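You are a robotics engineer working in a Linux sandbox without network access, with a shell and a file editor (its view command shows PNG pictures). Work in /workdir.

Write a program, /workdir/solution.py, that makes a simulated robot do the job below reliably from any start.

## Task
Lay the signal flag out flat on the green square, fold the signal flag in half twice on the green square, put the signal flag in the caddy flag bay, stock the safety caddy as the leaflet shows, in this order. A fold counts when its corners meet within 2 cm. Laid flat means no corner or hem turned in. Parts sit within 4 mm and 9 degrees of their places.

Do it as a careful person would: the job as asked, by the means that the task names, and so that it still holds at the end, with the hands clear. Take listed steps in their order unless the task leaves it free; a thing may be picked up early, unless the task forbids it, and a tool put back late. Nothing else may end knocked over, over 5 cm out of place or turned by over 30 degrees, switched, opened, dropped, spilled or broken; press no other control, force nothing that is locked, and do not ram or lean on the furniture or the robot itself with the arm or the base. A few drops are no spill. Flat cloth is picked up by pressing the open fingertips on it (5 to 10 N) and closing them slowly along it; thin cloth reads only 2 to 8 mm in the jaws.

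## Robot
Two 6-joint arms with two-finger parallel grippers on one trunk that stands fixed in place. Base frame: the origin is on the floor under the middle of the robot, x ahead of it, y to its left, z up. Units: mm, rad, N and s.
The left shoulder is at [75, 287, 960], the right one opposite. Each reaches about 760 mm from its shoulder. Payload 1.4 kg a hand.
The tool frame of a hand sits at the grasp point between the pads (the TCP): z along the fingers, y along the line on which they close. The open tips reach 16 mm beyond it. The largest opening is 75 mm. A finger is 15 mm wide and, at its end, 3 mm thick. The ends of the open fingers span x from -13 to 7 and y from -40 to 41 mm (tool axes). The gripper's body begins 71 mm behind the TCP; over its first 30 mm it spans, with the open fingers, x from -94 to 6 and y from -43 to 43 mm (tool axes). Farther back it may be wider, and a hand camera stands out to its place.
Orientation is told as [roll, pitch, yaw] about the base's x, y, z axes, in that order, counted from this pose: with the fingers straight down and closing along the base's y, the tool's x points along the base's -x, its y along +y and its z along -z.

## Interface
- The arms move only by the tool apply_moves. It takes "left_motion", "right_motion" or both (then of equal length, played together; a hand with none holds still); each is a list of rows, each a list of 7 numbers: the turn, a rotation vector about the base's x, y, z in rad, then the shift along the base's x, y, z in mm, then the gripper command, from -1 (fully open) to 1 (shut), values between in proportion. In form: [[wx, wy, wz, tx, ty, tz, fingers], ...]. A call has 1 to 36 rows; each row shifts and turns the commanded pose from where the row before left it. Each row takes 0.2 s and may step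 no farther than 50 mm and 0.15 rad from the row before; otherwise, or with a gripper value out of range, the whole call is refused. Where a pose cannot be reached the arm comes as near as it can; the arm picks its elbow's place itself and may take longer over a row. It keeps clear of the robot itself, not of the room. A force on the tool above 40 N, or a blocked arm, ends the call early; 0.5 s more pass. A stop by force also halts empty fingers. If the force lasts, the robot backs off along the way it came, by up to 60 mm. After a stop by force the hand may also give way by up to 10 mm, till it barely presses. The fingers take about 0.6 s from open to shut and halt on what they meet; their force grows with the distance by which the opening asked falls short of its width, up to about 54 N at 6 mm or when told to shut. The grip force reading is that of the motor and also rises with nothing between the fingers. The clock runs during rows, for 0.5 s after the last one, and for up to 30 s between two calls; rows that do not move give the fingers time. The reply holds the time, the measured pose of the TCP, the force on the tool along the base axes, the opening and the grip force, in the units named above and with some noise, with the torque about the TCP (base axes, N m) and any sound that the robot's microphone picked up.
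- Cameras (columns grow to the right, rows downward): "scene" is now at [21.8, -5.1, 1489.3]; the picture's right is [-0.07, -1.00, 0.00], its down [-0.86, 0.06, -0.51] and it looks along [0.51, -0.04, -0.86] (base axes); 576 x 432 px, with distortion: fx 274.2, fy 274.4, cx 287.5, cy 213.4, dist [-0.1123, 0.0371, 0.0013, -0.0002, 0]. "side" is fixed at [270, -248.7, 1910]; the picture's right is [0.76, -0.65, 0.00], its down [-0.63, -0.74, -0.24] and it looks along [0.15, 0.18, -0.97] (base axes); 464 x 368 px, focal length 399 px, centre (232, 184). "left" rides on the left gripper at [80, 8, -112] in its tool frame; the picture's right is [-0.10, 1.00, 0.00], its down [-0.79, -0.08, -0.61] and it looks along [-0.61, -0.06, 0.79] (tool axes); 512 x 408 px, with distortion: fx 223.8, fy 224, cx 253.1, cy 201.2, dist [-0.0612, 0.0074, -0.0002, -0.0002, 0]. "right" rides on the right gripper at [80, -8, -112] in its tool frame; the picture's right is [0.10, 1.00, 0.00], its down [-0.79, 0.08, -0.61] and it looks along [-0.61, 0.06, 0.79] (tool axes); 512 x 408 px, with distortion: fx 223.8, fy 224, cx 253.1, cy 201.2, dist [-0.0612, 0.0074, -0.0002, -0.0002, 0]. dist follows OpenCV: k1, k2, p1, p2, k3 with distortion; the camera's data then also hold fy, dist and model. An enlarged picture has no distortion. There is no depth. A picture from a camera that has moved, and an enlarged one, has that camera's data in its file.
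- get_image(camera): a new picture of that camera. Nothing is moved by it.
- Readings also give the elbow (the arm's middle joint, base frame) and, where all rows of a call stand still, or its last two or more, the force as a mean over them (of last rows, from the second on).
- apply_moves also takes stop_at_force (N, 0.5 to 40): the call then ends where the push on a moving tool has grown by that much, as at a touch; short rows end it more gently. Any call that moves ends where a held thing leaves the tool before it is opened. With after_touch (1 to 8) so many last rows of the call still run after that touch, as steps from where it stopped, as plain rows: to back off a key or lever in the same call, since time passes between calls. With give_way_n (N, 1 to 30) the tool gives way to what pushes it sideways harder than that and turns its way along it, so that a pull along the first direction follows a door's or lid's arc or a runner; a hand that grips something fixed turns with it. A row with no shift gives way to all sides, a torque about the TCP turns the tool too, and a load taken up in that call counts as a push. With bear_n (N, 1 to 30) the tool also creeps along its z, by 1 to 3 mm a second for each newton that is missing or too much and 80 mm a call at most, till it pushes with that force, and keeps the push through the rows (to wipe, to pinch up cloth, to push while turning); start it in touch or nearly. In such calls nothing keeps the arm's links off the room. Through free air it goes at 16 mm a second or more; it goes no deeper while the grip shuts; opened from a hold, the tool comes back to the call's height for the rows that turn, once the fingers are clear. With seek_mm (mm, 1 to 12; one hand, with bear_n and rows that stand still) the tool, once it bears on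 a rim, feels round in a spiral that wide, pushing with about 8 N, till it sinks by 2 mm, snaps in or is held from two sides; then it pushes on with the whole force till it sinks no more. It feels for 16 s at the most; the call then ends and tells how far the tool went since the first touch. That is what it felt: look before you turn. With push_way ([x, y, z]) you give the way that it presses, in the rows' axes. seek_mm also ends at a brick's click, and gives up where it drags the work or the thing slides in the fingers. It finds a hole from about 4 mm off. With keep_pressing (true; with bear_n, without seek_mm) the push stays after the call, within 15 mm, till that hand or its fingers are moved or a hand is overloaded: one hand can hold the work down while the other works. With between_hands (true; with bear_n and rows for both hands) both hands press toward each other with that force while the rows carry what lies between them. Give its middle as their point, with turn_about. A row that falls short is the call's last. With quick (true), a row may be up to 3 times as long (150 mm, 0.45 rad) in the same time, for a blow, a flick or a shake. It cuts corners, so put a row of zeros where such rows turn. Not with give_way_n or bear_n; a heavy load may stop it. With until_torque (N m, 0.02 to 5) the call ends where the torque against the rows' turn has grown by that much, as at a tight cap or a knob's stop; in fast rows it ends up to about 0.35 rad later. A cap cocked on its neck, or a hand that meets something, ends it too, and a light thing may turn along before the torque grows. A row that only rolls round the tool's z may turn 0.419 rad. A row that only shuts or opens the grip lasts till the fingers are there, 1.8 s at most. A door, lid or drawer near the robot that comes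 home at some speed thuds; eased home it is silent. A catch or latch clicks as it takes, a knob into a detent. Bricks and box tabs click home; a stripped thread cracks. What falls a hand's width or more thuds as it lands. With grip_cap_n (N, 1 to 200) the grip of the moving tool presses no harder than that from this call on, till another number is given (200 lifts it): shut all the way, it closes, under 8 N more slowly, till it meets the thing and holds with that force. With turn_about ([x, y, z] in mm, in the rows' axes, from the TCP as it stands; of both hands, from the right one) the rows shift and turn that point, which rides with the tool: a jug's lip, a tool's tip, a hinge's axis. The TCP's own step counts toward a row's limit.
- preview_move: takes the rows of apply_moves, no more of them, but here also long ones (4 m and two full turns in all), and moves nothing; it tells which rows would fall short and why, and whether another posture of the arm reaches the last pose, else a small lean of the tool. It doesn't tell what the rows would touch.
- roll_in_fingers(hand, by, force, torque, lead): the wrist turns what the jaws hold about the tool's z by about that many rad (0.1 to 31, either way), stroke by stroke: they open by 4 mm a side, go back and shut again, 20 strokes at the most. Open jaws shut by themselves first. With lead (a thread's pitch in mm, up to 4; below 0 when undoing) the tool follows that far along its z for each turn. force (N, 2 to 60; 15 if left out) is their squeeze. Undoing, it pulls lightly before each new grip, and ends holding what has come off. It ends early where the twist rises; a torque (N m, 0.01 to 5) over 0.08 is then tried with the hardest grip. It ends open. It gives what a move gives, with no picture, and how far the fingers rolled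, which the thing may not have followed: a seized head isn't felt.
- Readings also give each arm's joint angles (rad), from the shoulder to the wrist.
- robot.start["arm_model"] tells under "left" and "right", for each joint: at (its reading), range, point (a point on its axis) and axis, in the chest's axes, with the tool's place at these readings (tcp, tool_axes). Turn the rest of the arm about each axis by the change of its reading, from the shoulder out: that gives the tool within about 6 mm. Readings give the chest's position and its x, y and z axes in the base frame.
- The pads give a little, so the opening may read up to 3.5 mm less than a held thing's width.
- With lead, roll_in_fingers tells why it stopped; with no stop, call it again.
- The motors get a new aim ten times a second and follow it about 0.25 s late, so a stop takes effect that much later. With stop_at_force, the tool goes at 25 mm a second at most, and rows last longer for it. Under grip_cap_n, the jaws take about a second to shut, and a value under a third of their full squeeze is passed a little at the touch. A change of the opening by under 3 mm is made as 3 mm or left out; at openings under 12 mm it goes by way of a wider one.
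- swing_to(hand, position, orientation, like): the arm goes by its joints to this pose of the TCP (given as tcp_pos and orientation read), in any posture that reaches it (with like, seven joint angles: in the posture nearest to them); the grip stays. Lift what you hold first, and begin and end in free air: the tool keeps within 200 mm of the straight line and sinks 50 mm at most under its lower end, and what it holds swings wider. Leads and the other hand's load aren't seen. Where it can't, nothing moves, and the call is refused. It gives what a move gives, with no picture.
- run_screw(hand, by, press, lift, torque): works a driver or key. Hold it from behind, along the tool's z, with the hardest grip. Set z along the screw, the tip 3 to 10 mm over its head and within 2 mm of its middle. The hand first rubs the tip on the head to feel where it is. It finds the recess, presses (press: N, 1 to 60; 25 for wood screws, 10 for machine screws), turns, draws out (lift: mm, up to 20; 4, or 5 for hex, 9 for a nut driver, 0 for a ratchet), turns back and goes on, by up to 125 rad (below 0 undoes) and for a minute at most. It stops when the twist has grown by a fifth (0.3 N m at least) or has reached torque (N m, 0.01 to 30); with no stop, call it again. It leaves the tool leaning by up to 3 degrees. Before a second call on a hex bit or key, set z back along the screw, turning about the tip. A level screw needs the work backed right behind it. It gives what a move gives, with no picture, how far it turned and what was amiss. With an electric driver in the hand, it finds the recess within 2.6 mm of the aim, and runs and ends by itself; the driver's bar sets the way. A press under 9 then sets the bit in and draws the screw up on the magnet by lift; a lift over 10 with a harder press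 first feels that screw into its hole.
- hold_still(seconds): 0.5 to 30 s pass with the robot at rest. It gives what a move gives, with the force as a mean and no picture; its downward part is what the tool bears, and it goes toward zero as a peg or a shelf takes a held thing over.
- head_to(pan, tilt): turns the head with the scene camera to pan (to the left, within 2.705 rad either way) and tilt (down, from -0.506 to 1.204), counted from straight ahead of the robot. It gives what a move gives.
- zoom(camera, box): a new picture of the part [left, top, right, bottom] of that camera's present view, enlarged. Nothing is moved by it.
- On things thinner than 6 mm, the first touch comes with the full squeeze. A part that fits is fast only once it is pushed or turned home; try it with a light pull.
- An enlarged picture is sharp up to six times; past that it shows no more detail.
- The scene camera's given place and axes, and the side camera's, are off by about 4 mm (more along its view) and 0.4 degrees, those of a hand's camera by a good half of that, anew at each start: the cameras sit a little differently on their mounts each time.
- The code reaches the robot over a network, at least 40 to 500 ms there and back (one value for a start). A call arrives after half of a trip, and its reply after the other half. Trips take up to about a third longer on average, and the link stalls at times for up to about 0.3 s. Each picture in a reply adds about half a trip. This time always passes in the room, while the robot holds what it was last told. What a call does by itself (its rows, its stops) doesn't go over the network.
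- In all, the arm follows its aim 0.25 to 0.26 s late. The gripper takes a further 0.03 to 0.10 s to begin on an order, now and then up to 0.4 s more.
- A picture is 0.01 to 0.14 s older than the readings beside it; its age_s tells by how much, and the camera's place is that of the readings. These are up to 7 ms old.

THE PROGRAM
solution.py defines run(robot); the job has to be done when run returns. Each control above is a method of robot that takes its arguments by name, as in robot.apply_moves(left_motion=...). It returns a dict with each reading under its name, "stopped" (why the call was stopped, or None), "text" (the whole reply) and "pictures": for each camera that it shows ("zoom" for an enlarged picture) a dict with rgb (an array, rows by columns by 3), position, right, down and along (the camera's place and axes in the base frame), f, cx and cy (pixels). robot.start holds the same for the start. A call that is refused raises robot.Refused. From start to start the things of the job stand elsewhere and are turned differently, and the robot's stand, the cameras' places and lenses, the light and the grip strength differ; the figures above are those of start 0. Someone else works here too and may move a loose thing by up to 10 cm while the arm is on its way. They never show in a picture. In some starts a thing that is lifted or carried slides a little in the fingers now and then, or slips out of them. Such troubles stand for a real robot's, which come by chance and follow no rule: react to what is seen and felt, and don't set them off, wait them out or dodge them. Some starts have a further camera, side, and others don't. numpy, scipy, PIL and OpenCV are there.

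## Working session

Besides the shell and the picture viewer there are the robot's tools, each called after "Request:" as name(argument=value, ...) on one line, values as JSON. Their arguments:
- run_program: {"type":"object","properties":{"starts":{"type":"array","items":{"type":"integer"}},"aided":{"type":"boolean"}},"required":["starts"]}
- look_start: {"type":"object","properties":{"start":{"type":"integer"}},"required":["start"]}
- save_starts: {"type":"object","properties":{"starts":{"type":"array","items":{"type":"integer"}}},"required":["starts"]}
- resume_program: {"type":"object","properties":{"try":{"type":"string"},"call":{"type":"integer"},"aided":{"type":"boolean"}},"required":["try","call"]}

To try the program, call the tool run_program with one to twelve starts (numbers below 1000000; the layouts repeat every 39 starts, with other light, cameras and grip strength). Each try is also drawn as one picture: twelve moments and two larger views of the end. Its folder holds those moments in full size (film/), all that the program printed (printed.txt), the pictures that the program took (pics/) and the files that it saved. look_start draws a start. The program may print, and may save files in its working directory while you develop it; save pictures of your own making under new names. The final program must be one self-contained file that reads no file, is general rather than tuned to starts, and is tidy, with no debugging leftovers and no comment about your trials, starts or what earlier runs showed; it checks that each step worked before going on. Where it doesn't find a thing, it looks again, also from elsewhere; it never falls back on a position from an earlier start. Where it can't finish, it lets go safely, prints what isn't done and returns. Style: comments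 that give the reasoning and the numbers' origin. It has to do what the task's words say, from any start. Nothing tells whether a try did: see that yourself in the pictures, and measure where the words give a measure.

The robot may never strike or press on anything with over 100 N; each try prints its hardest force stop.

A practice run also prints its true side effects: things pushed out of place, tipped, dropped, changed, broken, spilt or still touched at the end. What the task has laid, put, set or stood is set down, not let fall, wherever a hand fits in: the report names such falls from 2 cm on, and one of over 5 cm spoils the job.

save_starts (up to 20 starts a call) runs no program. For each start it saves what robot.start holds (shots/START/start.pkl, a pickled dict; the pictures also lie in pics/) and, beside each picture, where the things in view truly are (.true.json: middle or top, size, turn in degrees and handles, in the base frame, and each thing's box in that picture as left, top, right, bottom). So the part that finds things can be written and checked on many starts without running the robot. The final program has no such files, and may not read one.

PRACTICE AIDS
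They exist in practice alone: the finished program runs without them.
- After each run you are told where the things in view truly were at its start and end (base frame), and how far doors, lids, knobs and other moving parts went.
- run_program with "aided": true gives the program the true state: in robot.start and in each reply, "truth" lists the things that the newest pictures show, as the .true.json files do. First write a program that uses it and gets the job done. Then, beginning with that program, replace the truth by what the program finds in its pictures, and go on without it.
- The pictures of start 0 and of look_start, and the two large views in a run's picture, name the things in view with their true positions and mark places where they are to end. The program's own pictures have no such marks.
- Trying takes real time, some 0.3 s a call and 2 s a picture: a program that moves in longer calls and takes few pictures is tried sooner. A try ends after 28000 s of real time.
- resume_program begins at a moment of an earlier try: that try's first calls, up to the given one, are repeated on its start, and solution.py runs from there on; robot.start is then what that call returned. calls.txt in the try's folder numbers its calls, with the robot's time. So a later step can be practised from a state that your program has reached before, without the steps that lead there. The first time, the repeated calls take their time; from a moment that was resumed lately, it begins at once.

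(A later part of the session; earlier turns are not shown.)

```bash
cd /workdir && sed -n 1,330p src/70_stock.py
```

```text
# ---------------------------------------------------------------------------
# Stocking the caddy
# ---------------------------------------------------------------------------
GRIP_IN_TOOL = np.array([-3.0, 0.0, 6.0])     # a held part's axis passes here, 10 mm inside the tips
LEAN = 0.12              # lets the far edge of a foot dip 2 to 5 mm into its hole
FOUND = 0.66             # a part in full view scores 0.74 to 0.93, a bung of another size under 0.65
NO_ROOM = -20.0          # a grasp's merit where the hand would reach about 7 mm into something


def finger_points(opening, side):
    """Points on a finger (tool axes): a three-cornered plate that thickens toward its root."""
    points = []
    for z in np.arange(17, -70, -7):
        front = np.interp(-z, [-17, 3, 23, 43, 54, 57], [-9, -21, -39, -56, -75, -94])
        thick = np.interp(-z, [-17, 3, 23, 43, 58], [3, 6, 11, 17, 25])
        points += [(x, side * (opening / 2 + y), z) for y in (0, thick)
                   for x in np.linspace(front, 6, math.ceil((6 - front) / 9) + 1)]
    return np.array(points)


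def hand_points(opening):
    """Points on the right hand: fingers, the underside of its body, wrist and camera."""
    def block(xs, ys, zs):
        return np.stack(np.meshgrid(xs, ys, zs), -1).reshape(-1, 3)

    return np.vstack([finger_points(opening, -1), finger_points(opening, 1),
                      block(np.linspace(-94, 6, 11), np.linspace(-45, 45, 9), [-62]),
                      block([-94, -44, 6], [-45, 0, 45], [-95, -140]),
                      block([64, 80, 96], [-22, -8, 6], [-128, -112, -96]),
                      block([20, 35, 50], [-8], [-107])])


class Grasp:
    """How a part is moved: the hand's axes as it takes and as it puts, the grip's height over
    the foot, the openings for taking and letting go, and the poses it goes from and to."""

    def __init__(self, merit, taking, putting, height, opening, release, source, goal):
        self.merit, self.taking, self.putting, self.height = merit, taking, putting, height
        self.opening, self.release, self.source, self.goal = opening, release, source, goal
        self.held = None         # once it is taken: the part's pose in the tool's axes


class PartFinder:
    """Knows where the parts are."""

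    def __init__(self, bench):
        self.bench, self.arm = bench, bench.right
        self.loose = {}          # where each loose part was last seen
        self.seated, self.refuted = [], []
        self.upset = False       # until a move goes wrong, all parts stand beside the caddy

    def hole(self, name, height):
        return at_height(placed(self.bench.caddy, HOLES[name][:2]), height)

    @property
    def poses(self):
        return {**self.loose, **{name: (self.hole(name, FLOOR), UP) for name in self.seated}}

    def views(self):
        """Pictures of the bench: first of where the parts are laid out, then of where one may
        have fallen or rolled, then from the hand, which sees behind the tall parts."""
        bench, arm = self.bench, self.arm
        bench.park(arm)
        bench.find_caddy()
        sweeps = [(-0.7, ((-95, -295), (185, -295))), (-0.7, ((-70, 0), (170, 0), (-95, -590), (185, -590))),
                  (0.1, ((-70, 290), (190, 290)))]
        for pan, tiles in sweeps if self.upset else sweeps[:1]:
            bench.face(pan, 0.95)
            bench.overview()
            corners = (placed(bench.caddy, box_corners((310, 340)) + tile) for tile in tiles)
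            yield [bench.close_up([at_height(xy, 0), at_height(xy, 70)]) for xy in corners]
        for xy in ((60, -300), (-60, -420), (150, -220), (130, 0)):
            p = at_height(placed(bench.caddy, xy), 290)
            arm.travel(p, bench.least_tilt(arm, p), opening=FULL_GAP, clear=170)
            arm.rest()
            yield [self.picture()]

    def picture(self, points=None):
        """A picture from the hand, with the fingers and the gripper's body masked."""
        view = self.bench.hand_view(self.arm, points)[0]
        p, R = self.arm.hand_pose(view)
        body = np.array([(x, y, -62) for x in (-94, 6) for y in (-70, 70)])
        for part in (finger_points(self.arm.gap, -1), finger_points(self.arm.gap, 1), body):
            view.hide_hull(p + part @ R.T, 2.5)
        return view

    def ground(self, xy):
        """Height of what is at a place: the foam, the folded flag in its bay, or the bench."""
        own = local(self.bench.caddy, xy)
        return FOAM if within(own, FOAM_SIZE, 5, FOAM_MIDDLE) else FLOOR + 10 if within(own, CADDY) else 0

    def cells(self, view):
        """Spots 60 mm apart that a picture shows; those across the caddy's walls at both levels."""
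        spots = [(x, y, 0) for x in range(-270, 400, 60) for y in range(-750, 460, 60) if abs(x) > 130 or abs(y) > 100]
        spots += [(x, y, FOAM if x > 30 else FLOOR + 10) for x in range(-120, 121, 60) for y in range(-90, 91, 60)]
        spots = [at_height(placed(self.bench.caddy, (x, y)), level) for x, y, level in spots]
        return [spot for spot in spots if view.inside(view.project(spot), -10)]

    def resting(self, shape, found):
        """Of some scored poses, those that neither float nor sink into the ground."""
        return [(score, foot, axis) for score, foot, axis in found if abs(
            (foot[2] + axis[2] * shape.heights - length(axis[:2]) * shape.radii).min()
            - TABLE - self.ground(shape.middle(foot, axis))) < 3]

    def standing(self, view, names):
        """Sightings (score, name, foot, axis) of these parts upright."""
        cells = self.cells(view)
        search = Search(view, self.bench.caddy, np.mean(cells, 0), 2.0)
        return [(score, name, foot, axis) for name in names for score, foot, axis
                in self.resting(SHAPES[name], search.best(SHAPES[name], [(cell, UP) for cell in cells]))]

    def fallen(self, view, names):
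        """Sightings of these parts lying (coarse first, then fine), or fallen into a hole."""
        for name, pose in self.poses.items():
            if name not in names:
                self.hide(view, name, pose, 1.0)
        cells, yaws, sightings = self.cells(view), np.radians(np.arange(0, 360, 10)), []
        coarse, fine = (Search(view, self.bench.caddy, np.mean(cells, 0), step) for step in (5.0, 1.5))
        for name in names:
            shape = SHAPES[name]
            likely = self.resting(shape, coarse.best(shape, [shape.lying(cell, yaw) for cell in cells for yaw in yaws]))
            lying = [near for _, *pose in likely[:16] for near in swivelled(shape, pose, np.radians([-5, -2.5, 0, 2.5, 5]))]
            leaning = [shape.leaning(self.hole(other, FLOOR), HOLES[other][2], yaw) for other in HOLES for yaw in yaws
                       if other not in self.seated and HOLES[other][2] >= HOLES[name][2]]
            sightings += [(score, name, foot, axis) for score, foot, axis in fine.best(shape, lying, 6) + fine.best(shape, leaning, 3)]
        return sightings

    def assign(self, sightings):
        """Give each loose part its best sighting that no better one of another part contests.
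        One that the hand did not bear out ranks lower."""
        def rank(sighting):
            score, name, foot, axis = sighting
            return 0.25 * sum(other == name and length(foot - there) < 12 for other, there in self.refuted) - score

        self.loose = {}
        for score, name, *pose in sorted((sighting for sighting in sightings if sighting[0] > FOUND), key=rank):
            if name not in self.loose and all(length(SHAPES[name].middle(*pose) - SHAPES[other].middle(*there)) > 22
                                              for other, there in self.poses.items()):
                self.loose[name] = tuple(pose)

    def survey(self, doubted=None):
        """Find the parts that are not yet seated. One that may have been dropped is not taken
        to stand just because it looks so."""
        sightings, self.loose = [], {}
        for views in self.views():
            for view in views: DEV_keep(view, "parts")
            for look, also in [(self.standing, None)] + [(self.fallen, doubted)] * self.upset:
                names = [name for name in SHAPES if name not in self.poses or name == also]
                sightings += [sighting for view in views if names for sighting in look(view, names)]
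                self.assign(sightings)
                for name in names: LOG("survey", name, max([0] + [s[0] for s in sightings if s[1] == name]), *((self.loose[name][0], DEV_error(self.bench, name, *self.loose[name])) if name in self.loose else ()))
            if len(self.poses) == len(SHAPES):
                return

    @staticmethod
    def refine(view, shape, pose, spread, axes=np.eye(3)):
        """Fit a part's pose to a picture. spread bounds its turn and shift along some axes."""
        foot, axis = pose
        outline = shape.outline(foot, axis, view.p, spacing=2.0)
        middle = shape.middle(foot, axis)

        def moved(x, points):
            return middle + (points - middle) @ turn(axes @ x[:3]).T + axes @ x[3:]

        def scene(x):
            shifted = copy.copy(outline)
            shifted.points = moved(x, outline.points)
            return [(view, shifted)]

        fit = Fit(scene, np.zeros(6), spread, reaches=(9, 6, 4, 3, 2))
        LOG("refine", fit.agreeing, len(fit.found), np.degrees(fit.x[:3]), fit.x[3:], fit.doubt[3:])
        return moved(fit.x, foot), turn(axes @ fit.x[:3]) @ axis

    @staticmethod
    def hide(view, name, pose, margin):
        view.hide_hull(SHAPES[name].outline(*pose, view.p).points, margin)

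    def picture_of(self, name, pose, margin, also=()):
        """An enlarged picture from the hand round a part, with the nearer parts masked."""
        (foot, axis), shape = pose, SHAPES[name]
        view = self.picture([end + (x, y, 0) for end in (foot, foot + axis * shape.height, *also)
                             for x, y in box_corners((0, 0), shape.width / 2 + margin)])
        DEV_keep(view, "p_" + name, pose)
        for other, there in self.poses.items():
            if other != name and length((there[0] - view.p)[:2]) < length((foot - view.p)[:2]):
                self.hide(view, other, there, 2.0)
        return view

    def confirm(self, name):
        """Look from the hand for a part near where it should be, and note just where it is."""
        shape, pose = SHAPES[name], self.loose[name]
        view, lies = self.picture_of(name, pose, 22), pose[1][2] < 0.5
        search = Search(view, self.bench.caddy, pose[0], 1.5)
        score, *near = search.best(shape, swivelled(shape, pose, np.arange(-3, 4) * 0.05) if lies else [pose], 21)[0]
        LOG("confirm", name, score)
        if score < 0.45:
            return False
        foot, axis = self.refine(view, shape, near, [0.002, 0.002, 0.04 if lies else 0.002, 3, 3, 1.5])
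        ends = [(view.slid_to(foot, pose[0][2]), axis)]
        if lies and shape.cap:      # only the groove tells a tube's top from its foot
            ends.append((ends[0][0] + axis * shape.height, -axis))
            LOG("grooves", [search.groove(shape, *end) for end in ends])
            ends.sort(key=lambda end: -search.groove(shape, *end))
        self.loose[name] = ends[0]
        LOG("confirmed", self.loose[name][0] - pose[0], DEV_error(self.bench, name, *self.loose[name]))
        return True

    def sits(self, name):
        """Look from the hand whether a part sits in its hole, and not on the foam."""
        seat = self.hole(name, FLOOR), UP
        search = Search(self.picture_of(name, seat, 25), self.bench.caddy, seat[0], 1.0)
        inside, on_top = (search.best(SHAPES[name], [(self.hole(name, level), UP)], 6)[0][0] for level in (FLOOR, FOAM))
        LOG("sits", name, inside, on_top, DEV_over(self.bench, name))
        return inside > max(0.6, on_top + 0.1)


class Stock(PartFinder):
    """Puts the parts into their holes with the right hand."""

    def __init__(self, bench):
        super().__init__(bench)
        self.laid = set()        # fallen parts that have been turned on the bench

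    # ----- planning ---------------------------------------------------------
    @staticmethod
    def posts(poses):
        """Parts as upright posts (x, y, radius, height) that contain them."""
        posts = []
        for name, (foot, axis) in poses.items():
            shape = SHAPES[name]
            heights = np.unique(np.r_[shape.heights, np.linspace(0, shape.height, 8)])
            if axis[2] > 0.95:      # what stands below something wider needs no post of its own
                radii = shape.radius(heights)
                heights = heights[radii > np.r_[np.maximum.accumulate(radii[::-1])[-2::-1], 0]]
            for height, radius in zip(heights, shape.radius(heights)):
                x, y, z = foot + axis * height
                posts.append((x, y, radius, z - TABLE + radius * length(axis[:2])))
        return posts

    def clearance(self, points, poses):
        """How far each set of points stays from bench, caddy, robot and these parts; below 0
        inside one. All are taken to reach down to the bench, so the way straight up is free too."""
        xy, height = points[..., :2], points[..., 2] - TABLE

        def distance(beside, top):
            above = height - top
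            return (np.hypot(np.maximum(beside, 0), np.maximum(above, 0)) + np.minimum(np.maximum(beside, above), 0)).min(-1)

        def beside_box(own, size, middle=(0, 0)):
            return (np.abs(own - middle) - np.array(size) / 2).max(-1)

        own = local(self.bench.caddy, xy)
        gaps = [height.min(-1), distance(beside_box(own, CADDY), FLOOR + 8), distance(beside_box(own, FOAM_SIZE, FOAM_MIDDLE), FOAM - 2),
                *(distance(np.abs(beside) - 2.5, RIM) for beside in (beside_box(own, CADDY) + 2.5, beside_box(own, BAY, BAY_MIDDLE) - 2.5)),
                # The arm stops about 10 mm short of the robot's deck and of its own base.
                distance(beside_box(xy, (312, 900)), 110) - 9,
                distance(np.linalg.norm(xy - ARM_BASE["right"][:2], axis=-1) - 70, 320) - 9]
        return np.min(gaps + [distance(np.hypot(xy[..., 0] - x, xy[..., 1] - y) - radius, top)
                              for x, y, radius, top in self.posts(poses)], axis=0)

    @staticmethod
    def grip_point(shape, pose, height):
        """Where a part is gripped. The fingertips reach 14 mm under that point, so on a thin
        part that lies it is raised."""
        foot, axis = pose
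        return foot + axis * height + UP * max(0, 15 - shape.radius(height)) * (axis[2] < 0.5)

    def ways(self, shape, pose, tilt, stations):
        """The tool axes all round a part at a tilt to its axis that the arm reaches at some
        stations (grip height, rise, lean), and a rating for each: joints well off their limits."""
        choices, ratings = [], []
        for yaw in np.radians(np.arange(0, 360, 10)):
            R, slack = frame_of(pose[1]) @ tool_axes(heading(pose[1]) + yaw, tilt), 1.0
            for height, rise, lean in stations:
                if slack > 0.06 and R[2, 2] < -0.3:
                    leaned = turn(R[:, 1] * lean)
                    p = pose[0] + leaned @ (self.grip_point(shape, pose, height) - pose[0] - R @ GRIP_IN_TOOL) + rise * UP
                    slack = min(slack, self.arm.slack(p, leaned @ R))
            if 0.06 < slack < 1:
                choices.append(R)
                spun = abs(wrap(heading(np.cross(R[:, 1], UP)) - self.arm.azimuth(pose[0])))
                ratings.append(25 * min(slack - 0.17, 0) - 8 * (slack < 0.09) - 0.5 * spun)
        return np.array(choices), np.array(ratings)

    def best_way(self, ways, grip, opening, poses):
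        """The best of some ways, with its rating; room counts up to 7 mm, under 3 mm threefold."""
        choices, ratings = ways
        room = self.clearance(grip + (hand_points(opening) - GRIP_IN_TOOL) @ choices.transpose(0, 2, 1), poses)
        ratings = ratings + np.minimum(room, 7) + 2 * np.minimum(room - 3, 0)
        return ratings.max(), choices[ratings.argmax()]

    def plan_move(self, name, source, goals):
        """The best grasp that takes a part from a pose to one of some others, or to its hole
        (goal None). The hand keeps its tilt to the part's axis; round that axis it is free."""
        shape, others = SHAPES[name], {other: pose for other, pose in self.poses.items() if other != name}
        (low, high), seat = shape.grips, (self.hole(name, FLOOR + 2), UP)
        upright = source[1][2] > 0.97
        best = Grasp(-np.inf, *[None] * 7)
        for tilt in np.radians([-10, 0, 10, 20, 27, 34, 41, 48, 54, 60, 66] if upright else np.arange(-138, 139, 6)):
            takings = self.ways(shape, source, tilt, [(low, 0, 0), (high, 10, 0)])
            for goal in goals if len(takings[0]) else ():
                puttings = self.ways(shape, goal or seat, tilt, [(low, 0, 0), (high, 30, 0)] if goal else
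                                     [(low, 0, 0), (high, 55, 0), (high, 35, LEAN)])
                # An upright hand is stiffest and sees the hole best; past 45 degrees it creeps as it presses.
                cost = 0 if goal else 2 * abs(tilt - 0.15) + 25 * max(0, tilt - 0.8, -0.2 - tilt)
                for height in np.linspace(low, high, 4) if len(puttings[0]) else ():
                    width = 2 * shape.radius(np.arange(height - 12 - 20 * (not upright), shape.height)).max()
                    put, putting = self.best_way(puttings, self.grip_point(shape, goal or seat, height), width + 7, others)
                    for opening in (width + 18, width + 11):
                        take, taking = self.best_way(takings, self.grip_point(shape, source, height), opening, {**others, name: source})
                        merit = take + put - cost - 0.05 * (height - low)       # a deep grip holds best
                        if merit > best.merit:
                            best = Grasp(merit, taking, putting, height, opening, width + 7, source, goal)
                            DEV_note(best, round(math.degrees(tilt)), round(height), round(opening - width), round(take, 1), round(put, 1), goal)
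        return best

    def free_spots(self, name):
        """Three spots beside the caddy, far from the other things and within easy reach."""
        others = [SHAPES[other].middle(*pose) for other, pose in self.poses.items() if other != name]
        grid = [placed(self.bench.caddy, (x, y)) for x in range(-140, 201, 20) for y in range(-440, -199, 20)]
        spots = []
        for _ in range(3):
            spots.append(at_height(max(grid, key=lambda xy: min([130] + [length(xy - other[:2]) for other in others])
                                       - 0.3 * abs(length(xy - ARM_BASE["right"][:2]) - 360)), 0))
            grid = [xy for xy in grid if length(xy - spots[-1][:2]) > 70]
        return spots

    def plan(self, name):
        """Straight into the hole if that goes well. Else the part is first stood on a free spot,
        or laid there across the arm, from where it can be stood up. None if there is no room."""
```

```bash
cd /workdir && sed -n 331,620p src/70_stock.py; cat dev/devhead.py | head -120
```

```text
        source = self.loose[name]
        grasp = self.plan_move(name, source, [None])
        if grasp.merit < 6:
            spots = self.free_spots(name)
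            moved = self.plan_move(name, source, [(spot, UP) for spot in spots])
            if moved.merit < (NO_ROOM if name in self.laid else -4) and source[1][2] < 0.5:
                laid = self.plan_move(name, source, [SHAPES[name].lying(spots[0], self.arm.azimuth(spots[0]) + yaw)
                                                     for yaw in (-1.57, 1.57, -2.1, 2.1, 3.14)])
                moved = max(moved, laid, key=lambda grasp: grasp.merit)
            if moved.merit > grasp.merit and (
                    grasp.merit < NO_ROOM or self.plan_move(name, (spots[0], UP), [None]).merit > grasp.merit + 5):
                grasp = moved
        LOG("plan", name, grasp.merit, *getattr(grasp, "note", ()))
        return grasp if grasp.merit > NO_ROOM else None

    # ----- handling ---------------------------------------------------------
    @property
    def skyline(self):
        return max([RIM + 10] + [top for *_, top in self.posts(self.poses)])

    def hover(self, xy, R, opening):
        """Go over all parts to where the hand's camera sees a spot on the bench. The nearer the
        axes are to those of the grasp, the more of the arm's errors fall out."""
        arm, clear = self.arm, self.skyline + 18
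        yaw = heading(np.cross(R[:, 1], UP))
        tilt = np.clip(math.atan2(R[:2, 2] @ toward(yaw), -R[2, 2]), -0.2, 0.95)
        poses = []
        for yaw, tilt in [(yaw, tilt * share) for share in (1, 0.6, 0.2)] + [(arm.azimuth(xy), t) for t in (0, 0.4, 0.8)]:
            R = tool_axes(yaw, tilt)
            p = tcp_for(at_height(xy, clear), R)
            p[2] += max(0, TABLE + clear - (p + hand_points(FULL_GAP) @ R.T)[:, 2].min())
            # The view begins 5 degrees behind the fingers' direction, so a tilted hand stands back.
            eye = arm.camera_pose(p, R)[0]
            p[:2] -= toward(yaw) * max(0, math.tan(tilt + 0.1) * (eye[2] - TABLE) - (xy[:2] - eye[:2]) @ toward(yaw))
            poses.append((p, R))
        arm.travel(*max(poses, key=lambda pose: min(0.08, arm.slack(*pose))), opening, clear=clear + 12)
        arm.rest()

    def take(self, name):
        """Pick a part up. Gives its grasp, or None if it could not be had where it was last seen."""
        arm, shape = self.arm, SHAPES[name]
        grasp = self.plan(name)
        if grasp:
            self.hover(shape.middle(*grasp.source), grasp.taking, grasp.opening)
            grasp = self.confirm(name) and self.plan(name)
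        if not grasp:
            return None
        (foot, axis), R = grasp.source, grasp.taking
        grip = self.grip_point(shape, grasp.source, grasp.height)
        over = at_height(grip, max(top for *_, top in self.posts({name: grasp.source})) + 22)
        arm.travel(at_height(grip, self.skyline + 30) - R @ GRIP_IN_TOOL, R, grasp.opening, clear=self.skyline + 18)
        arm.go(over - R @ GRIP_IN_TOOL, R, step=14)
        # Each stage steers out what friction left of the one before.
        for goal in (over - 5 * UP, over - 10 * UP, grip + 5 * UP, grip):
            p, axes = arm.pose
            stopped = arm.shift(goal - p - axes @ GRIP_IN_TOOL, step=5, rest=1, stop_at_force=9)
            p, axes = arm.pose
            if stopped and length(p + axes @ GRIP_IN_TOOL - grip) > 7:
                self.withdraw()
                return None
        LOG("at grip", p + axes @ GRIP_IN_TOOL - grip, np.degrees(turn_of(axes @ R.T)))
        arm.fingers(0, rows=5, rest=1)
        p, axes = arm.pose
        LOG("gripped", arm.gap, arm.force, p + axes @ GRIP_IN_TOOL - grip)
        if arm.gap < 2 * shape.radius(grasp.height) - 5:
            arm.fingers(grasp.opening)
            self.withdraw()
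            return None
        # The fingers have centred the part between them.
        grasp.held = axes.T @ (foot - p) * (1, 0, 1), unit(axes.T @ axis * (1, 0, 1))
        del self.loose[name]
        return grasp

    @property
    def holds(self):
        return self.arm.opening == 0 and self.arm.gap > 5

    def withdraw(self):
        p, R = self.arm.aimed
        self.arm.go(np.r_[p[:2], max(p[2], TABLE + self.skyline + 35)], R, step=18)

    def held_pose(self, grasp):
        p, R = self.arm.pose
        return p + R @ grasp.held[0], R @ grasp.held[1]

    def carry(self, name, grasp, goal, R):
        """Take the held part's foot to a point, no higher than the way asks for, so that a
        fall would be short. Gives whether it got there."""
        arm, shape = self.arm, SHAPES[name]
        foot, axis = grasp.held
        across = np.array([frame_of(axis) @ (*toward(angle), 0) for angle in np.arange(8) * math.pi / 4])
        # The part is taken to hang 12 mm lower, as it may slide in the fingers.
        body = np.vstack([hand_points(arm.gap)] + [foot + height * axis + across * shape.width / 2
                                                   for height in np.linspace(-12, shape.height, 5)])
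        start, end = arm.aimed, (goal - R @ foot, R)
        for rise in np.arange(45, 220, 10):
            a, b = ((np.r_[p[:2], max(p[2], TABLE + rise - (R @ foot)[2])], R) for p, R in (start, end))
            way = [a, *arm.sweep(a, b, 16)]
            if self.clearance(np.array([p + body @ R.T for p, R in way[1:-1]]), self.poses).min() > 10:
                break
        LOG("carry at", rise)
        if DEV_drop(self, name, a, way): return False
        return not (arm.go(*a, step=15) or arm.follow(way[2::2], step=22) or arm.go(*end, step=14, rest=2)) and self.holds

    def steer(self, grasp, spot, axis, step=3.0, **options):
        """Move the command by what the held part lacks to have its foot at a spot, along an axis."""
        arm, (foot, now) = self.arm, self.held_pose(grasp)
        lean = turn(np.cross(now, axis))
        goal = arm.aim[0] + spot - foot + (lean - np.eye(3)) @ (arm.pose[0] - foot), lean @ arm.aim[1]
        return arm.play([row[arm] for row in divide({arm: arm.aim}, {arm: goal}, step)] + [goal], **options)

    def sink(self, grasp, level):
        """Lower the held part's foot to a level, and give how much of the way is left. Friction
        in the joints can feel like a touch, so only one that comes twice at a place counts."""
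        left = self.held_pose(grasp)[0][2] - level
        for _ in range(4):
            before = left
            self.arm.shift(-left * UP, step=2.5, rest=1, stop_at_force=6)
            left = self.held_pose(grasp)[0][2] - level
            LOG("sink", left, self.arm.force)
            if left < 3.5 or left > before - 1.5:
                break
        return left

    def let_go(self, grasp):
        self.arm.fingers(grasp.release, rows=3, rest=1)
        self.withdraw()

    def set_down(self, name, grasp, pose, R):
        """Set the held part down in a pose."""
        if self.carry(name, grasp, pose[0] + 30 * UP, R):
            self.steer(grasp, pose[0] + 22 * UP, pose[1], step=5, stop_at_force=8)
            self.sink(grasp, pose[0][2] - 3)
            self.loose[name] = np.r_[self.held_pose(grasp)[0][:2], pose[0][2]], pose[1]
            self.let_go(grasp)
            if pose[1][2] < 0.5:
                self.laid.add(name)

    def find_held(self, view, shape, foot, axis, side):
        """The held part's pose in a picture from the hand, given where it was gripped."""
        search = Search(view, self.bench.caddy, foot, 1.0)
        # It may have slid down between the pads: its foot is the first full arc below the grip.
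        outline, slides = shape.outline(foot, axis, view.p, spacing=1.0), np.arange(-18, 36.0)
        arc = ((outline.points - foot) @ axis < 3) & (np.abs(outline.along @ axis) < 0.1)
        scores = np.max([search.edge_score(outline.points[arc], outline.along[arc], aside * side - np.outer(slides, axis))
                         for aside in range(-3, 4)], axis=0)
        LOG("held", "".join(str(min(9, int(10 * x))) for x in scores))
        if scores.max() < 0.35:
            return foot, axis
        slide = slides[np.argmax((scores > 0.7 * scores.max()) & (scores >= np.r_[scores[1:], 0]))]
        # Under 6 mm across the view, it is rather standing off to the front or back, which looks alike.
        level = foot[2] - slide * (slide * length(unit(foot - view.p)[:2]) > 6)
        foot = view.slid_to(foot - slide * axis, level)
        # Its size in the picture tells how far along the line of sight it is.
        ray, outline = unit(foot - view.p), shape.outline(foot, axis, view.p, spacing=2.0)
        grid = np.stack(np.meshgrid(np.arange(-24, 7.0), np.arange(-3, 3.1, 0.5), [-1.5, 0, 1.5]), -1).reshape(-1, 3)
        shifts = grid @ np.array([ray, side, np.cross(side, ray)])
        scores = search.edge_score(outline.points, outline.along, shifts) - 3e-4 * grid[:, 0] ** 2
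        foot, axis = self.refine(view, shape, (foot + shifts[scores.argmax()], axis),
                                 [0.015, 0.02, 0.001, 2, 6, 6], np.c_[np.cross(side, axis), side, axis])
        # Size and level err alike, by about 2 mm; when far apart, it is the level that is wrong.
        by_level = view.slid_to(foot, level)
        farther = np.interp((foot - by_level) @ ray, [-40, -8, 6], [-40, -6, 4])
        LOG("slide", slide, farther)
        return by_level + farther * unit(foot - view.p), axis

    def measure(self, name, grasp):
        """Find hole and held part in one picture, so that errors of the arm and of the camera's
        mount fall out. Gives whether the hole was made out."""
        bench, hole = self.bench, self.hole(name, FOAM)
        view = self.picture_of(name, self.held_pose(grasp), 14, also=[hole])
        p, R = self.arm.hand_pose(view)
        foot, axis = self.find_held(view, SHAPES[name], *self.held_pose(grasp), R[:, 1])
        for other, pose in {**self.poses, name: (foot, axis)}.items():
            self.hide(view, other, pose, 1.0)

        def scene(x):
            """The caddy shifted by x[:2] and turned about the hole; the hand lower by x[3]."""
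            yaw = bench.caddy[2] + x[2]
            caddy = np.r_[hole[:2] + x[:2] - placed(np.array([0, 0, yaw]), HOLES[name][:2]), yaw]
            return [(view.nudged([0, 0, 0, 0, 0, -x[3]]), caddy_outline(caddy, view.p))]

        fit = Fit(scene, np.zeros(4), [4, 4, 0.015, 2.5], reaches=(18, 12, 8, 5, 3, 2))
        LOG("hole", fit.agreeing, fit.found.sum(), fit.x, "foot", foot - hole - fit.x[[0, 1, 3]], np.degrees(axis[:2]), DEV_over(self.bench, name))
        if fit.agreeing <= max(8, 0.5 * fit.found.sum()):
            return False
        bench.caddy = bench.caddy + np.r_[fit.x[:2], 0]
        grasp.held = R.T @ (foot - fit.x[3] * UP - p), R.T @ axis
        return True

    def feed(self, grasp, hole, aside):
        """A hole has 1.3 mm of play, less than the arm's friction leaves. So the part comes down
        3 mm short of it, leaning: its far edge dips in, and the rim leads it to the middle as
        it slides ahead. Gives how deep it got."""
        arm, forces = self.arm, []
        side = unit(arm.pose[1][:, 1] * (1, 1, 0))
        ahead = np.cross(side, UP)
        aim, axis = hole - 3 * ahead + aside * side, unit(UP + LEAN * ahead)
        for height in (24, 15, 8):
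            self.steer(grasp, aim + height * UP, axis, step=5 if height > 20 else 3)
            forces.append(arm.force[2])
        self.steer(grasp, aim - 8 * UP, axis, step=2, stop_at_force=4)
        for _ in range(14):
            off, push = self.held_pose(grasp)[0] - aim, arm.force[2] - np.median(forces)
            LOG("feed", np.round([off @ ahead - 3, off @ side, off[2], push], 1))
            if off[2] < -5.5 or off @ ahead > 6 or not self.holds:
                break
            # The soft wrist pushes ahead with 0.35 N a mm, so the foot slides only under a light push.
            down = np.interp(push, [2, 4, 7], [2, 0, -1]) * UP
            if off[2] < 2 or push > 3:
                arm.shift(2 * ahead - down, step=1.6)
            else:
                arm.shift(-np.clip(off, -1, 1) * (1, 1, 0) - down, step=1.6)
        arm.play([arm.read])        # a push against the hole's wall would bind it
        # One that has not plainly dipped in may stand on the rim: it is righted without a push.
        self.steer(grasp, self.held_pose(grasp)[0] - 6 * UP * (off[2] < -5.5), UP, step=4)
        return FOAM - FLOOR - self.sink(grasp, TABLE + FLOOR)

    def insert(self, name, grasp):
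        """Put the held part into its hole. Gives whether it went in."""
        arm = self.arm
        for attempt, aside in enumerate((0, 0, 2, -2, 0, 3.5, -3.5)):
            if not self.measure(name, grasp) and self.holds:
                self.bench.find_caddy()
                if not self.carry(name, grasp, self.hole(name, FOAM + 32), grasp.putting):
                    return False
                self.measure(name, grasp)
            if not self.holds:
                return False
            depth = self.feed(grasp, self.hole(name, FOAM), aside)
            LOG("depth", depth, "attempt", attempt)
            # From 20 mm on the hole guides it, and it has less than 10 mm to sink.
            if depth > 20 or not self.holds:
                return self.holds
            if depth < 4:
                # It stands on the foam, which tells how far along the camera's line of sight it is.
                (p, R), foot = arm.pose, self.held_pose(grasp)[0]
                foot = arm.lens.at(*arm.camera_pose(p, R)).slid_to(foot, TABLE + FOAM - 1)
                grasp.held = R.T @ (foot - p), grasp.held[1]
            arm.shift((max(depth, 0) + 12) * UP, step=4)
            self.steer(grasp, self.hole(name, FOAM + 32), UP, step=6)
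            arm.rest()
        return False

    def stock(self, name):
        """Get a part into its hole, wherever it is or gets to on the way."""
        for attempt in range(8):
            if name not in self.loose:
                self.upset |= attempt > 0
                self.survey(name if attempt else None)
            if name not in self.loose:
                if attempt:
                    raise Failed(f"the {name} was not found")
                continue
            foot = self.loose[name][0]
            if length(foot - self.hole(name, FLOOR)) < 4.5:     # it has dropped into its own hole
                self.seated.append(name)
                del self.loose[name]
                LOG("SEATED already", name, DEV_over(self.bench, name))
                return
            grasp = self.take(name)
            if grasp is None:
                self.refuted.append((name, foot))
                del self.loose[name]
            elif grasp.goal:
                self.set_down(name, grasp, grasp.goal, grasp.putting)
            elif self.carry(name, grasp, self.hole(name, FOAM + 32), grasp.putting) and self.insert(name, grasp):
                self.seated.append(name)
                self.let_go(grasp)
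                if self.sits(name):
                    LOG("SEATED", name)
                    return
                self.seated.remove(name)
            if self.holds:
                self.set_down(name, grasp, grasp.source, grasp.taking)
            if self.holds:
                break
            LOG("AGAIN", name)
        raise Failed(f"the {name} could not be put in")
import pickle, time, os
np.set_printoptions(precision=2,suppress=True,linewidth=190)
T0=time.time()
_log=open('log.txt','w')
class Counted:
    def __init__(s,robot,n=0): s.r=robot; s.n=n; s.start=robot.start; s.Refused=robot.Refused; s.last=None; s.truth={}; s.trace=open('trace.txt','w'); global ROBOT; ROBOT=s
    def __getattr__(s,k):
        f=getattr(s.r,k)
        def call(**a):
            if s.n>V.get('limit',9999) or time.time()-T0>V.get('seconds',1e9): raise SystemExit
            s.n+=1; r=f(**a); s.last=r
            for t in r.get('truth',[]) or []: s.truth[t['name']]=t
            if 'clock' in r:
                for h in ('left','right'):
                    if h+'_motion' in a or a.get('hand')==h: print(s.n,r['clock'],h,len(a.get(h+'_motion',[])),{x:y for x,y in a.items() if 'motion' not in x},r[h+'_tcp_pos'],r[h+'_orientation'],r[h+'_wrist_force'],r[h+'_ft_torque'],r[h+'_finger_gap'],r[h+'_grip_force'],r['stopped'],[l for l in r['text'].split('\n') if 'sound' in l or 'hear' in l or 'short' in l],file=s.trace,flush=True)
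            return r
        return call
ROBOT=None
def LOG(*a): print('%4.0f #%d'%(time.time()-T0,ROBOT.n if ROBOT else 0),*[round(float(x),2) if isinstance(x,(float,np.floating)) else x for x in a],file=_log,flush=True)
def _flat(o):
    if isinstance(o,(list,tuple)): return type(o)(_flat(x) for x in o)
    if isinstance(o,dict): return {k:_flat(v) for k,v in o.items()}
    if isinstance(o,Counted): return {'__robot__':1}
    if type(o).__name__ in globals() and hasattr(o,'__dict__'): return {'__cls__':type(o).__name__,'d':_flat(vars(o))}
    return o
def _unflat(o):
    if isinstance(o,(list,tuple)): return type(o)(_unflat(x) for x in o)
    if isinstance(o,dict):
        if '__robot__' in o: return ROBOT
        if '__cls__' in o:
            x=object.__new__(globals()[o['__cls__']]); vars(x).update(_unflat(o['d'])); return x
        return {k:_unflat(v) for k,v in o.items()}
    return o
def mark(b,tag=''):
    pickle.dump(_flat(b),open('state_%d.pkl'%ROBOT.n,'wb')); LOG('MARK',tag)
def restore(robot,run,n):
    Counted(robot,n); return _unflat(pickle.load(open('/workdir/runs/%s/state_%d.pkl'%(run,n),'rb')))
def snap(b,pts,tag):
    v=b.close_up(pts); cv2.imwrite('s%03d_%s.png'%(ROBOT.n,tag),v.rgb[:,:,::-1]); t=ROBOT.truth.get('signal flag')
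    if t: LOG('snap',tag,str(t['own_corners']).replace('.0','').replace(' ',''),t['top_z'],t['lies_open'])
    return v
def snap_sq(b,tag): return snap(b,np.vstack([at_height(placed(b.square,box_corners(SQUARE,40)),h) for h in (0,120)]),tag)
def snap_at(b,p,tag,r=70): return snap(b,np.array(p)+r*np.array([[1,1,0],[-1,-1,0],[1,-1,0],[-1,1,0]]),tag)
def snap_hand(b,arm,tag):
    v=b.enlarge(arm.side,arm.lens.at(*arm.camera_pose(*arm.pose)),arm.pose[0]+np.array([[-45,-75,-10],[-45,75,-10],[30,0,20]])@(arm.pose[1]@FINGERS_DOWN).T); cv2.imwrite('s%03d_%s.png'%(ROBOT.n,tag),v.rgb[:,:,::-1])
def snap_side(b,p,tag,r=120):
    v=b.enlarge('side',View(ROBOT.r.get_image(camera='side')['pictures']['side']),np.array(p)+r*np.array([[1,1,0],[-1,-1,0],[1,-1,0],[-1,1,0]])); ROBOT.n+=1; cv2.imwrite('s%03d_%s.png'%(ROBOT.n,tag),v.rgb[:,:,::-1])
def world(b,p):
    "true base-frame point -> the program's frame"
    t=ROBOT.truth['green square']['top']
    return placed(b.square,np.array(p,float)[...,:2]-t[:2])
def start_up(robot):
    b=Bench(Counted(robot)); L,R=b.left,b.right
    b.park(L); b.park(R); b.survey()
    G=lambda x,y:placed(b.square,(x,y))
    b.calibrate(L,[(G(-60,-100),230,0),(G(30,-220),200,0),(G(-150,-200),150,.6),(G(-150,130),160,-.7),(G(60,-150),130,-.3),(G(-40,-330),150,0),(G(-100,0),220,0)])
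    b.park(L); C=lambda x,y:placed(b.caddy,(x,y))
    b.calibrate(R,[(C(-60,-60),260,0),(C(40,-100),220,.6),(C(-100,0),160,-.6),(C(60,30),170,0),(C(-60,200),170,0),(C(-140,120),150,.5),(C(20,0),130,0)])
    b.park(R)
    return b
import json,glob
def start_number(robot):
    t={x['name']:x for x in robot.start.get('truth',[])}
    if 'signal flag' not in t: return 0
    c=np.array(t['signal flag']['own_corners'])
    def d(s):
        j=json.load(open('/workdir/shots/%d/pics/000_scene.true.json'%s)); j=j if isinstance(j,list) else j['things']
        return length(np.array([x for x in j if x['name']=='signal flag'][0]['own_corners'])-c)
    return min(range(39),key=d)
V={}
def _keep(view,tag):
    cv2.imwrite('s%03d_%s.png'%(ROBOT.n,tag),view.rgb[:,:,::-1]); d={k:x for k,x in vars(view).items() if k not in ('rgb','classes','smooth')}
    pickle.dump((d,dict(ROBOT.truth)),open('s%03d_%s.pkl'%(ROBOT.n,tag),'wb'))
def _tc(b):
    t=ROBOT.truth.get('signal flag')
    if not t or 'green square' not in ROBOT.truth: return None,None
    c=np.array(t['own_corners'],float); c[:,:2]=world(b,c); return c,t
def _gaps(c): return {n:int(round(length(c[i]-c[j]))) for n,i,j in (('AD',0,3),('BC',1,2),('AB',0,1),('DC',3,2),('AC',0,2),('BD',1,3))}
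def _show(c,t): return ' '.join('%d,%d,%d'%(*p[:2],p[2]-740) for p in np.round(c))+' top %d open %.2f'%(t['top_z']-740,t['lies_open'])
def DEV_spread(b,view,f):
    _keep(view,'spread'); c,t=_tc(b); e=''
    if t:
        u=unit(c[3,:2]-c[0,:2]); e=(f.pose-np.r_[(c[0,:2]+c[3,:2])/2+HOIST*np.array([u[1],-u[0]]),heading(u)])*[1,1,57.3]; e='err %s | %s'%(np.round(e,1),_show(c,t))
    LOG('SPREAD',np.round(f.pose*[1,1,57.3]),'reach',[int(f.reach(x)) for x in (-130,-50,20,90,130)],'flat' if f.flat else '',e)
def DEV_folded(b,view,f):
    _keep(view,'folded'); c,t=_tc(b)
    LOG('FOLDED',*((np.round(f.pose*[1,1,57.3]),np.round(f.size)) if f.seen else ()),*((_show(c,t),_gaps(c)) if t else ()))
def DEV_truth(b,tag):
    if not ROBOT.truth: return
    v=b.close_up(at_height(placed(b.square,[[-260,-230],[-260,420],[260,420],[260,-230]]),0)); _keep(v,tag.split()[0]); c,t=_tc(b)
    u=unit(c[3,:2]-c[0,:2]); w=np.array([u[1],-u[0]]); LOG('  ',tag,_show(c,t),'Bw %d Cw %d'%((c[1,:2]-c[0,:2])@w,(c[2,:2]-c[0,:2])@w))
def DEV_mark(o,tag): mark(o.bench,tag)
def DEV_strokes(f,k): return V['strokes'](f,k)
def DEV_drop_opening(): return V['drop']
def DEV_bias(): return V['bias']
def DEV_bite(): return V['bite']
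def start_up(robot):
    b=Bench(Counted(robot)); L,R=b.left,b.right
    b.park(L); b.park(R); b.survey()
    G=lambda x,y:placed(b.square,(x,y))
    b.calibrate(L,[(G(30,-220),200,0),(G(-40,-330),150,0),(G(60,-150),130,-.3),(G(-60,-100),230,0),(G(-110,-200),150,.6),(G(-110,130),160,-.7),(G(-100,0),220,0),(G(-60,300),170,-1.2),(G(0,250),150,.9)])
    b.park(L); C=lambda x,y:placed(b.caddy,(x,y))
    b.calibrate(R,[(C(-60,-60),260,0),(C(40,-100),220,.6),(C(-100,0),170,-.6),(C(60,30),170,0),(C(-60,200),170,0),(C(-120,120),150,.5),(C(20,0),130,0)])
    b.park(R)
    return b
def cloth_all(b,stage=0):
    w=FlagWork(b)
    try:
        if stage<1: flag=w.lay_flat(); mark(b,'flat')
        if stage<2: w.fold_lengthwise(flag if stage<1 else w.look()); strip=w.look_folded(); mark(b,'one')
        if stage<3: w.fold_across(strip if stage<2 else w.look_folded()); packet=w.look_folded(); mark(b,'two')
        if V.get('depth'): w.square_up(packet); packet=w.look_folded(); mark(b,'squared')
        w.stow(packet if stage<3 else w.look_folded()); b.park(b.right); b.overview(); v=b.close_up(at_height(placed(b.caddy,box_corners(CADDY,20)),20)); _keep(v,'bay'); c,t=_tc(b); LOG('BAY',_show(c,t),_gaps(c)); mark(b,'stowed')
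    except Failed as e: LOG('FAILED',e)
def auto_restore(robot,run,tag):
    "which of a batch's tries is this a resumption of?"
    r=robot.hold_still(seconds=.5); best=None
    for d in glob.glob('/workdir/runs/%s_start*'%run):
        for l in open(d+'/log.txt'):
            if 'MARK '+tag in l:
```

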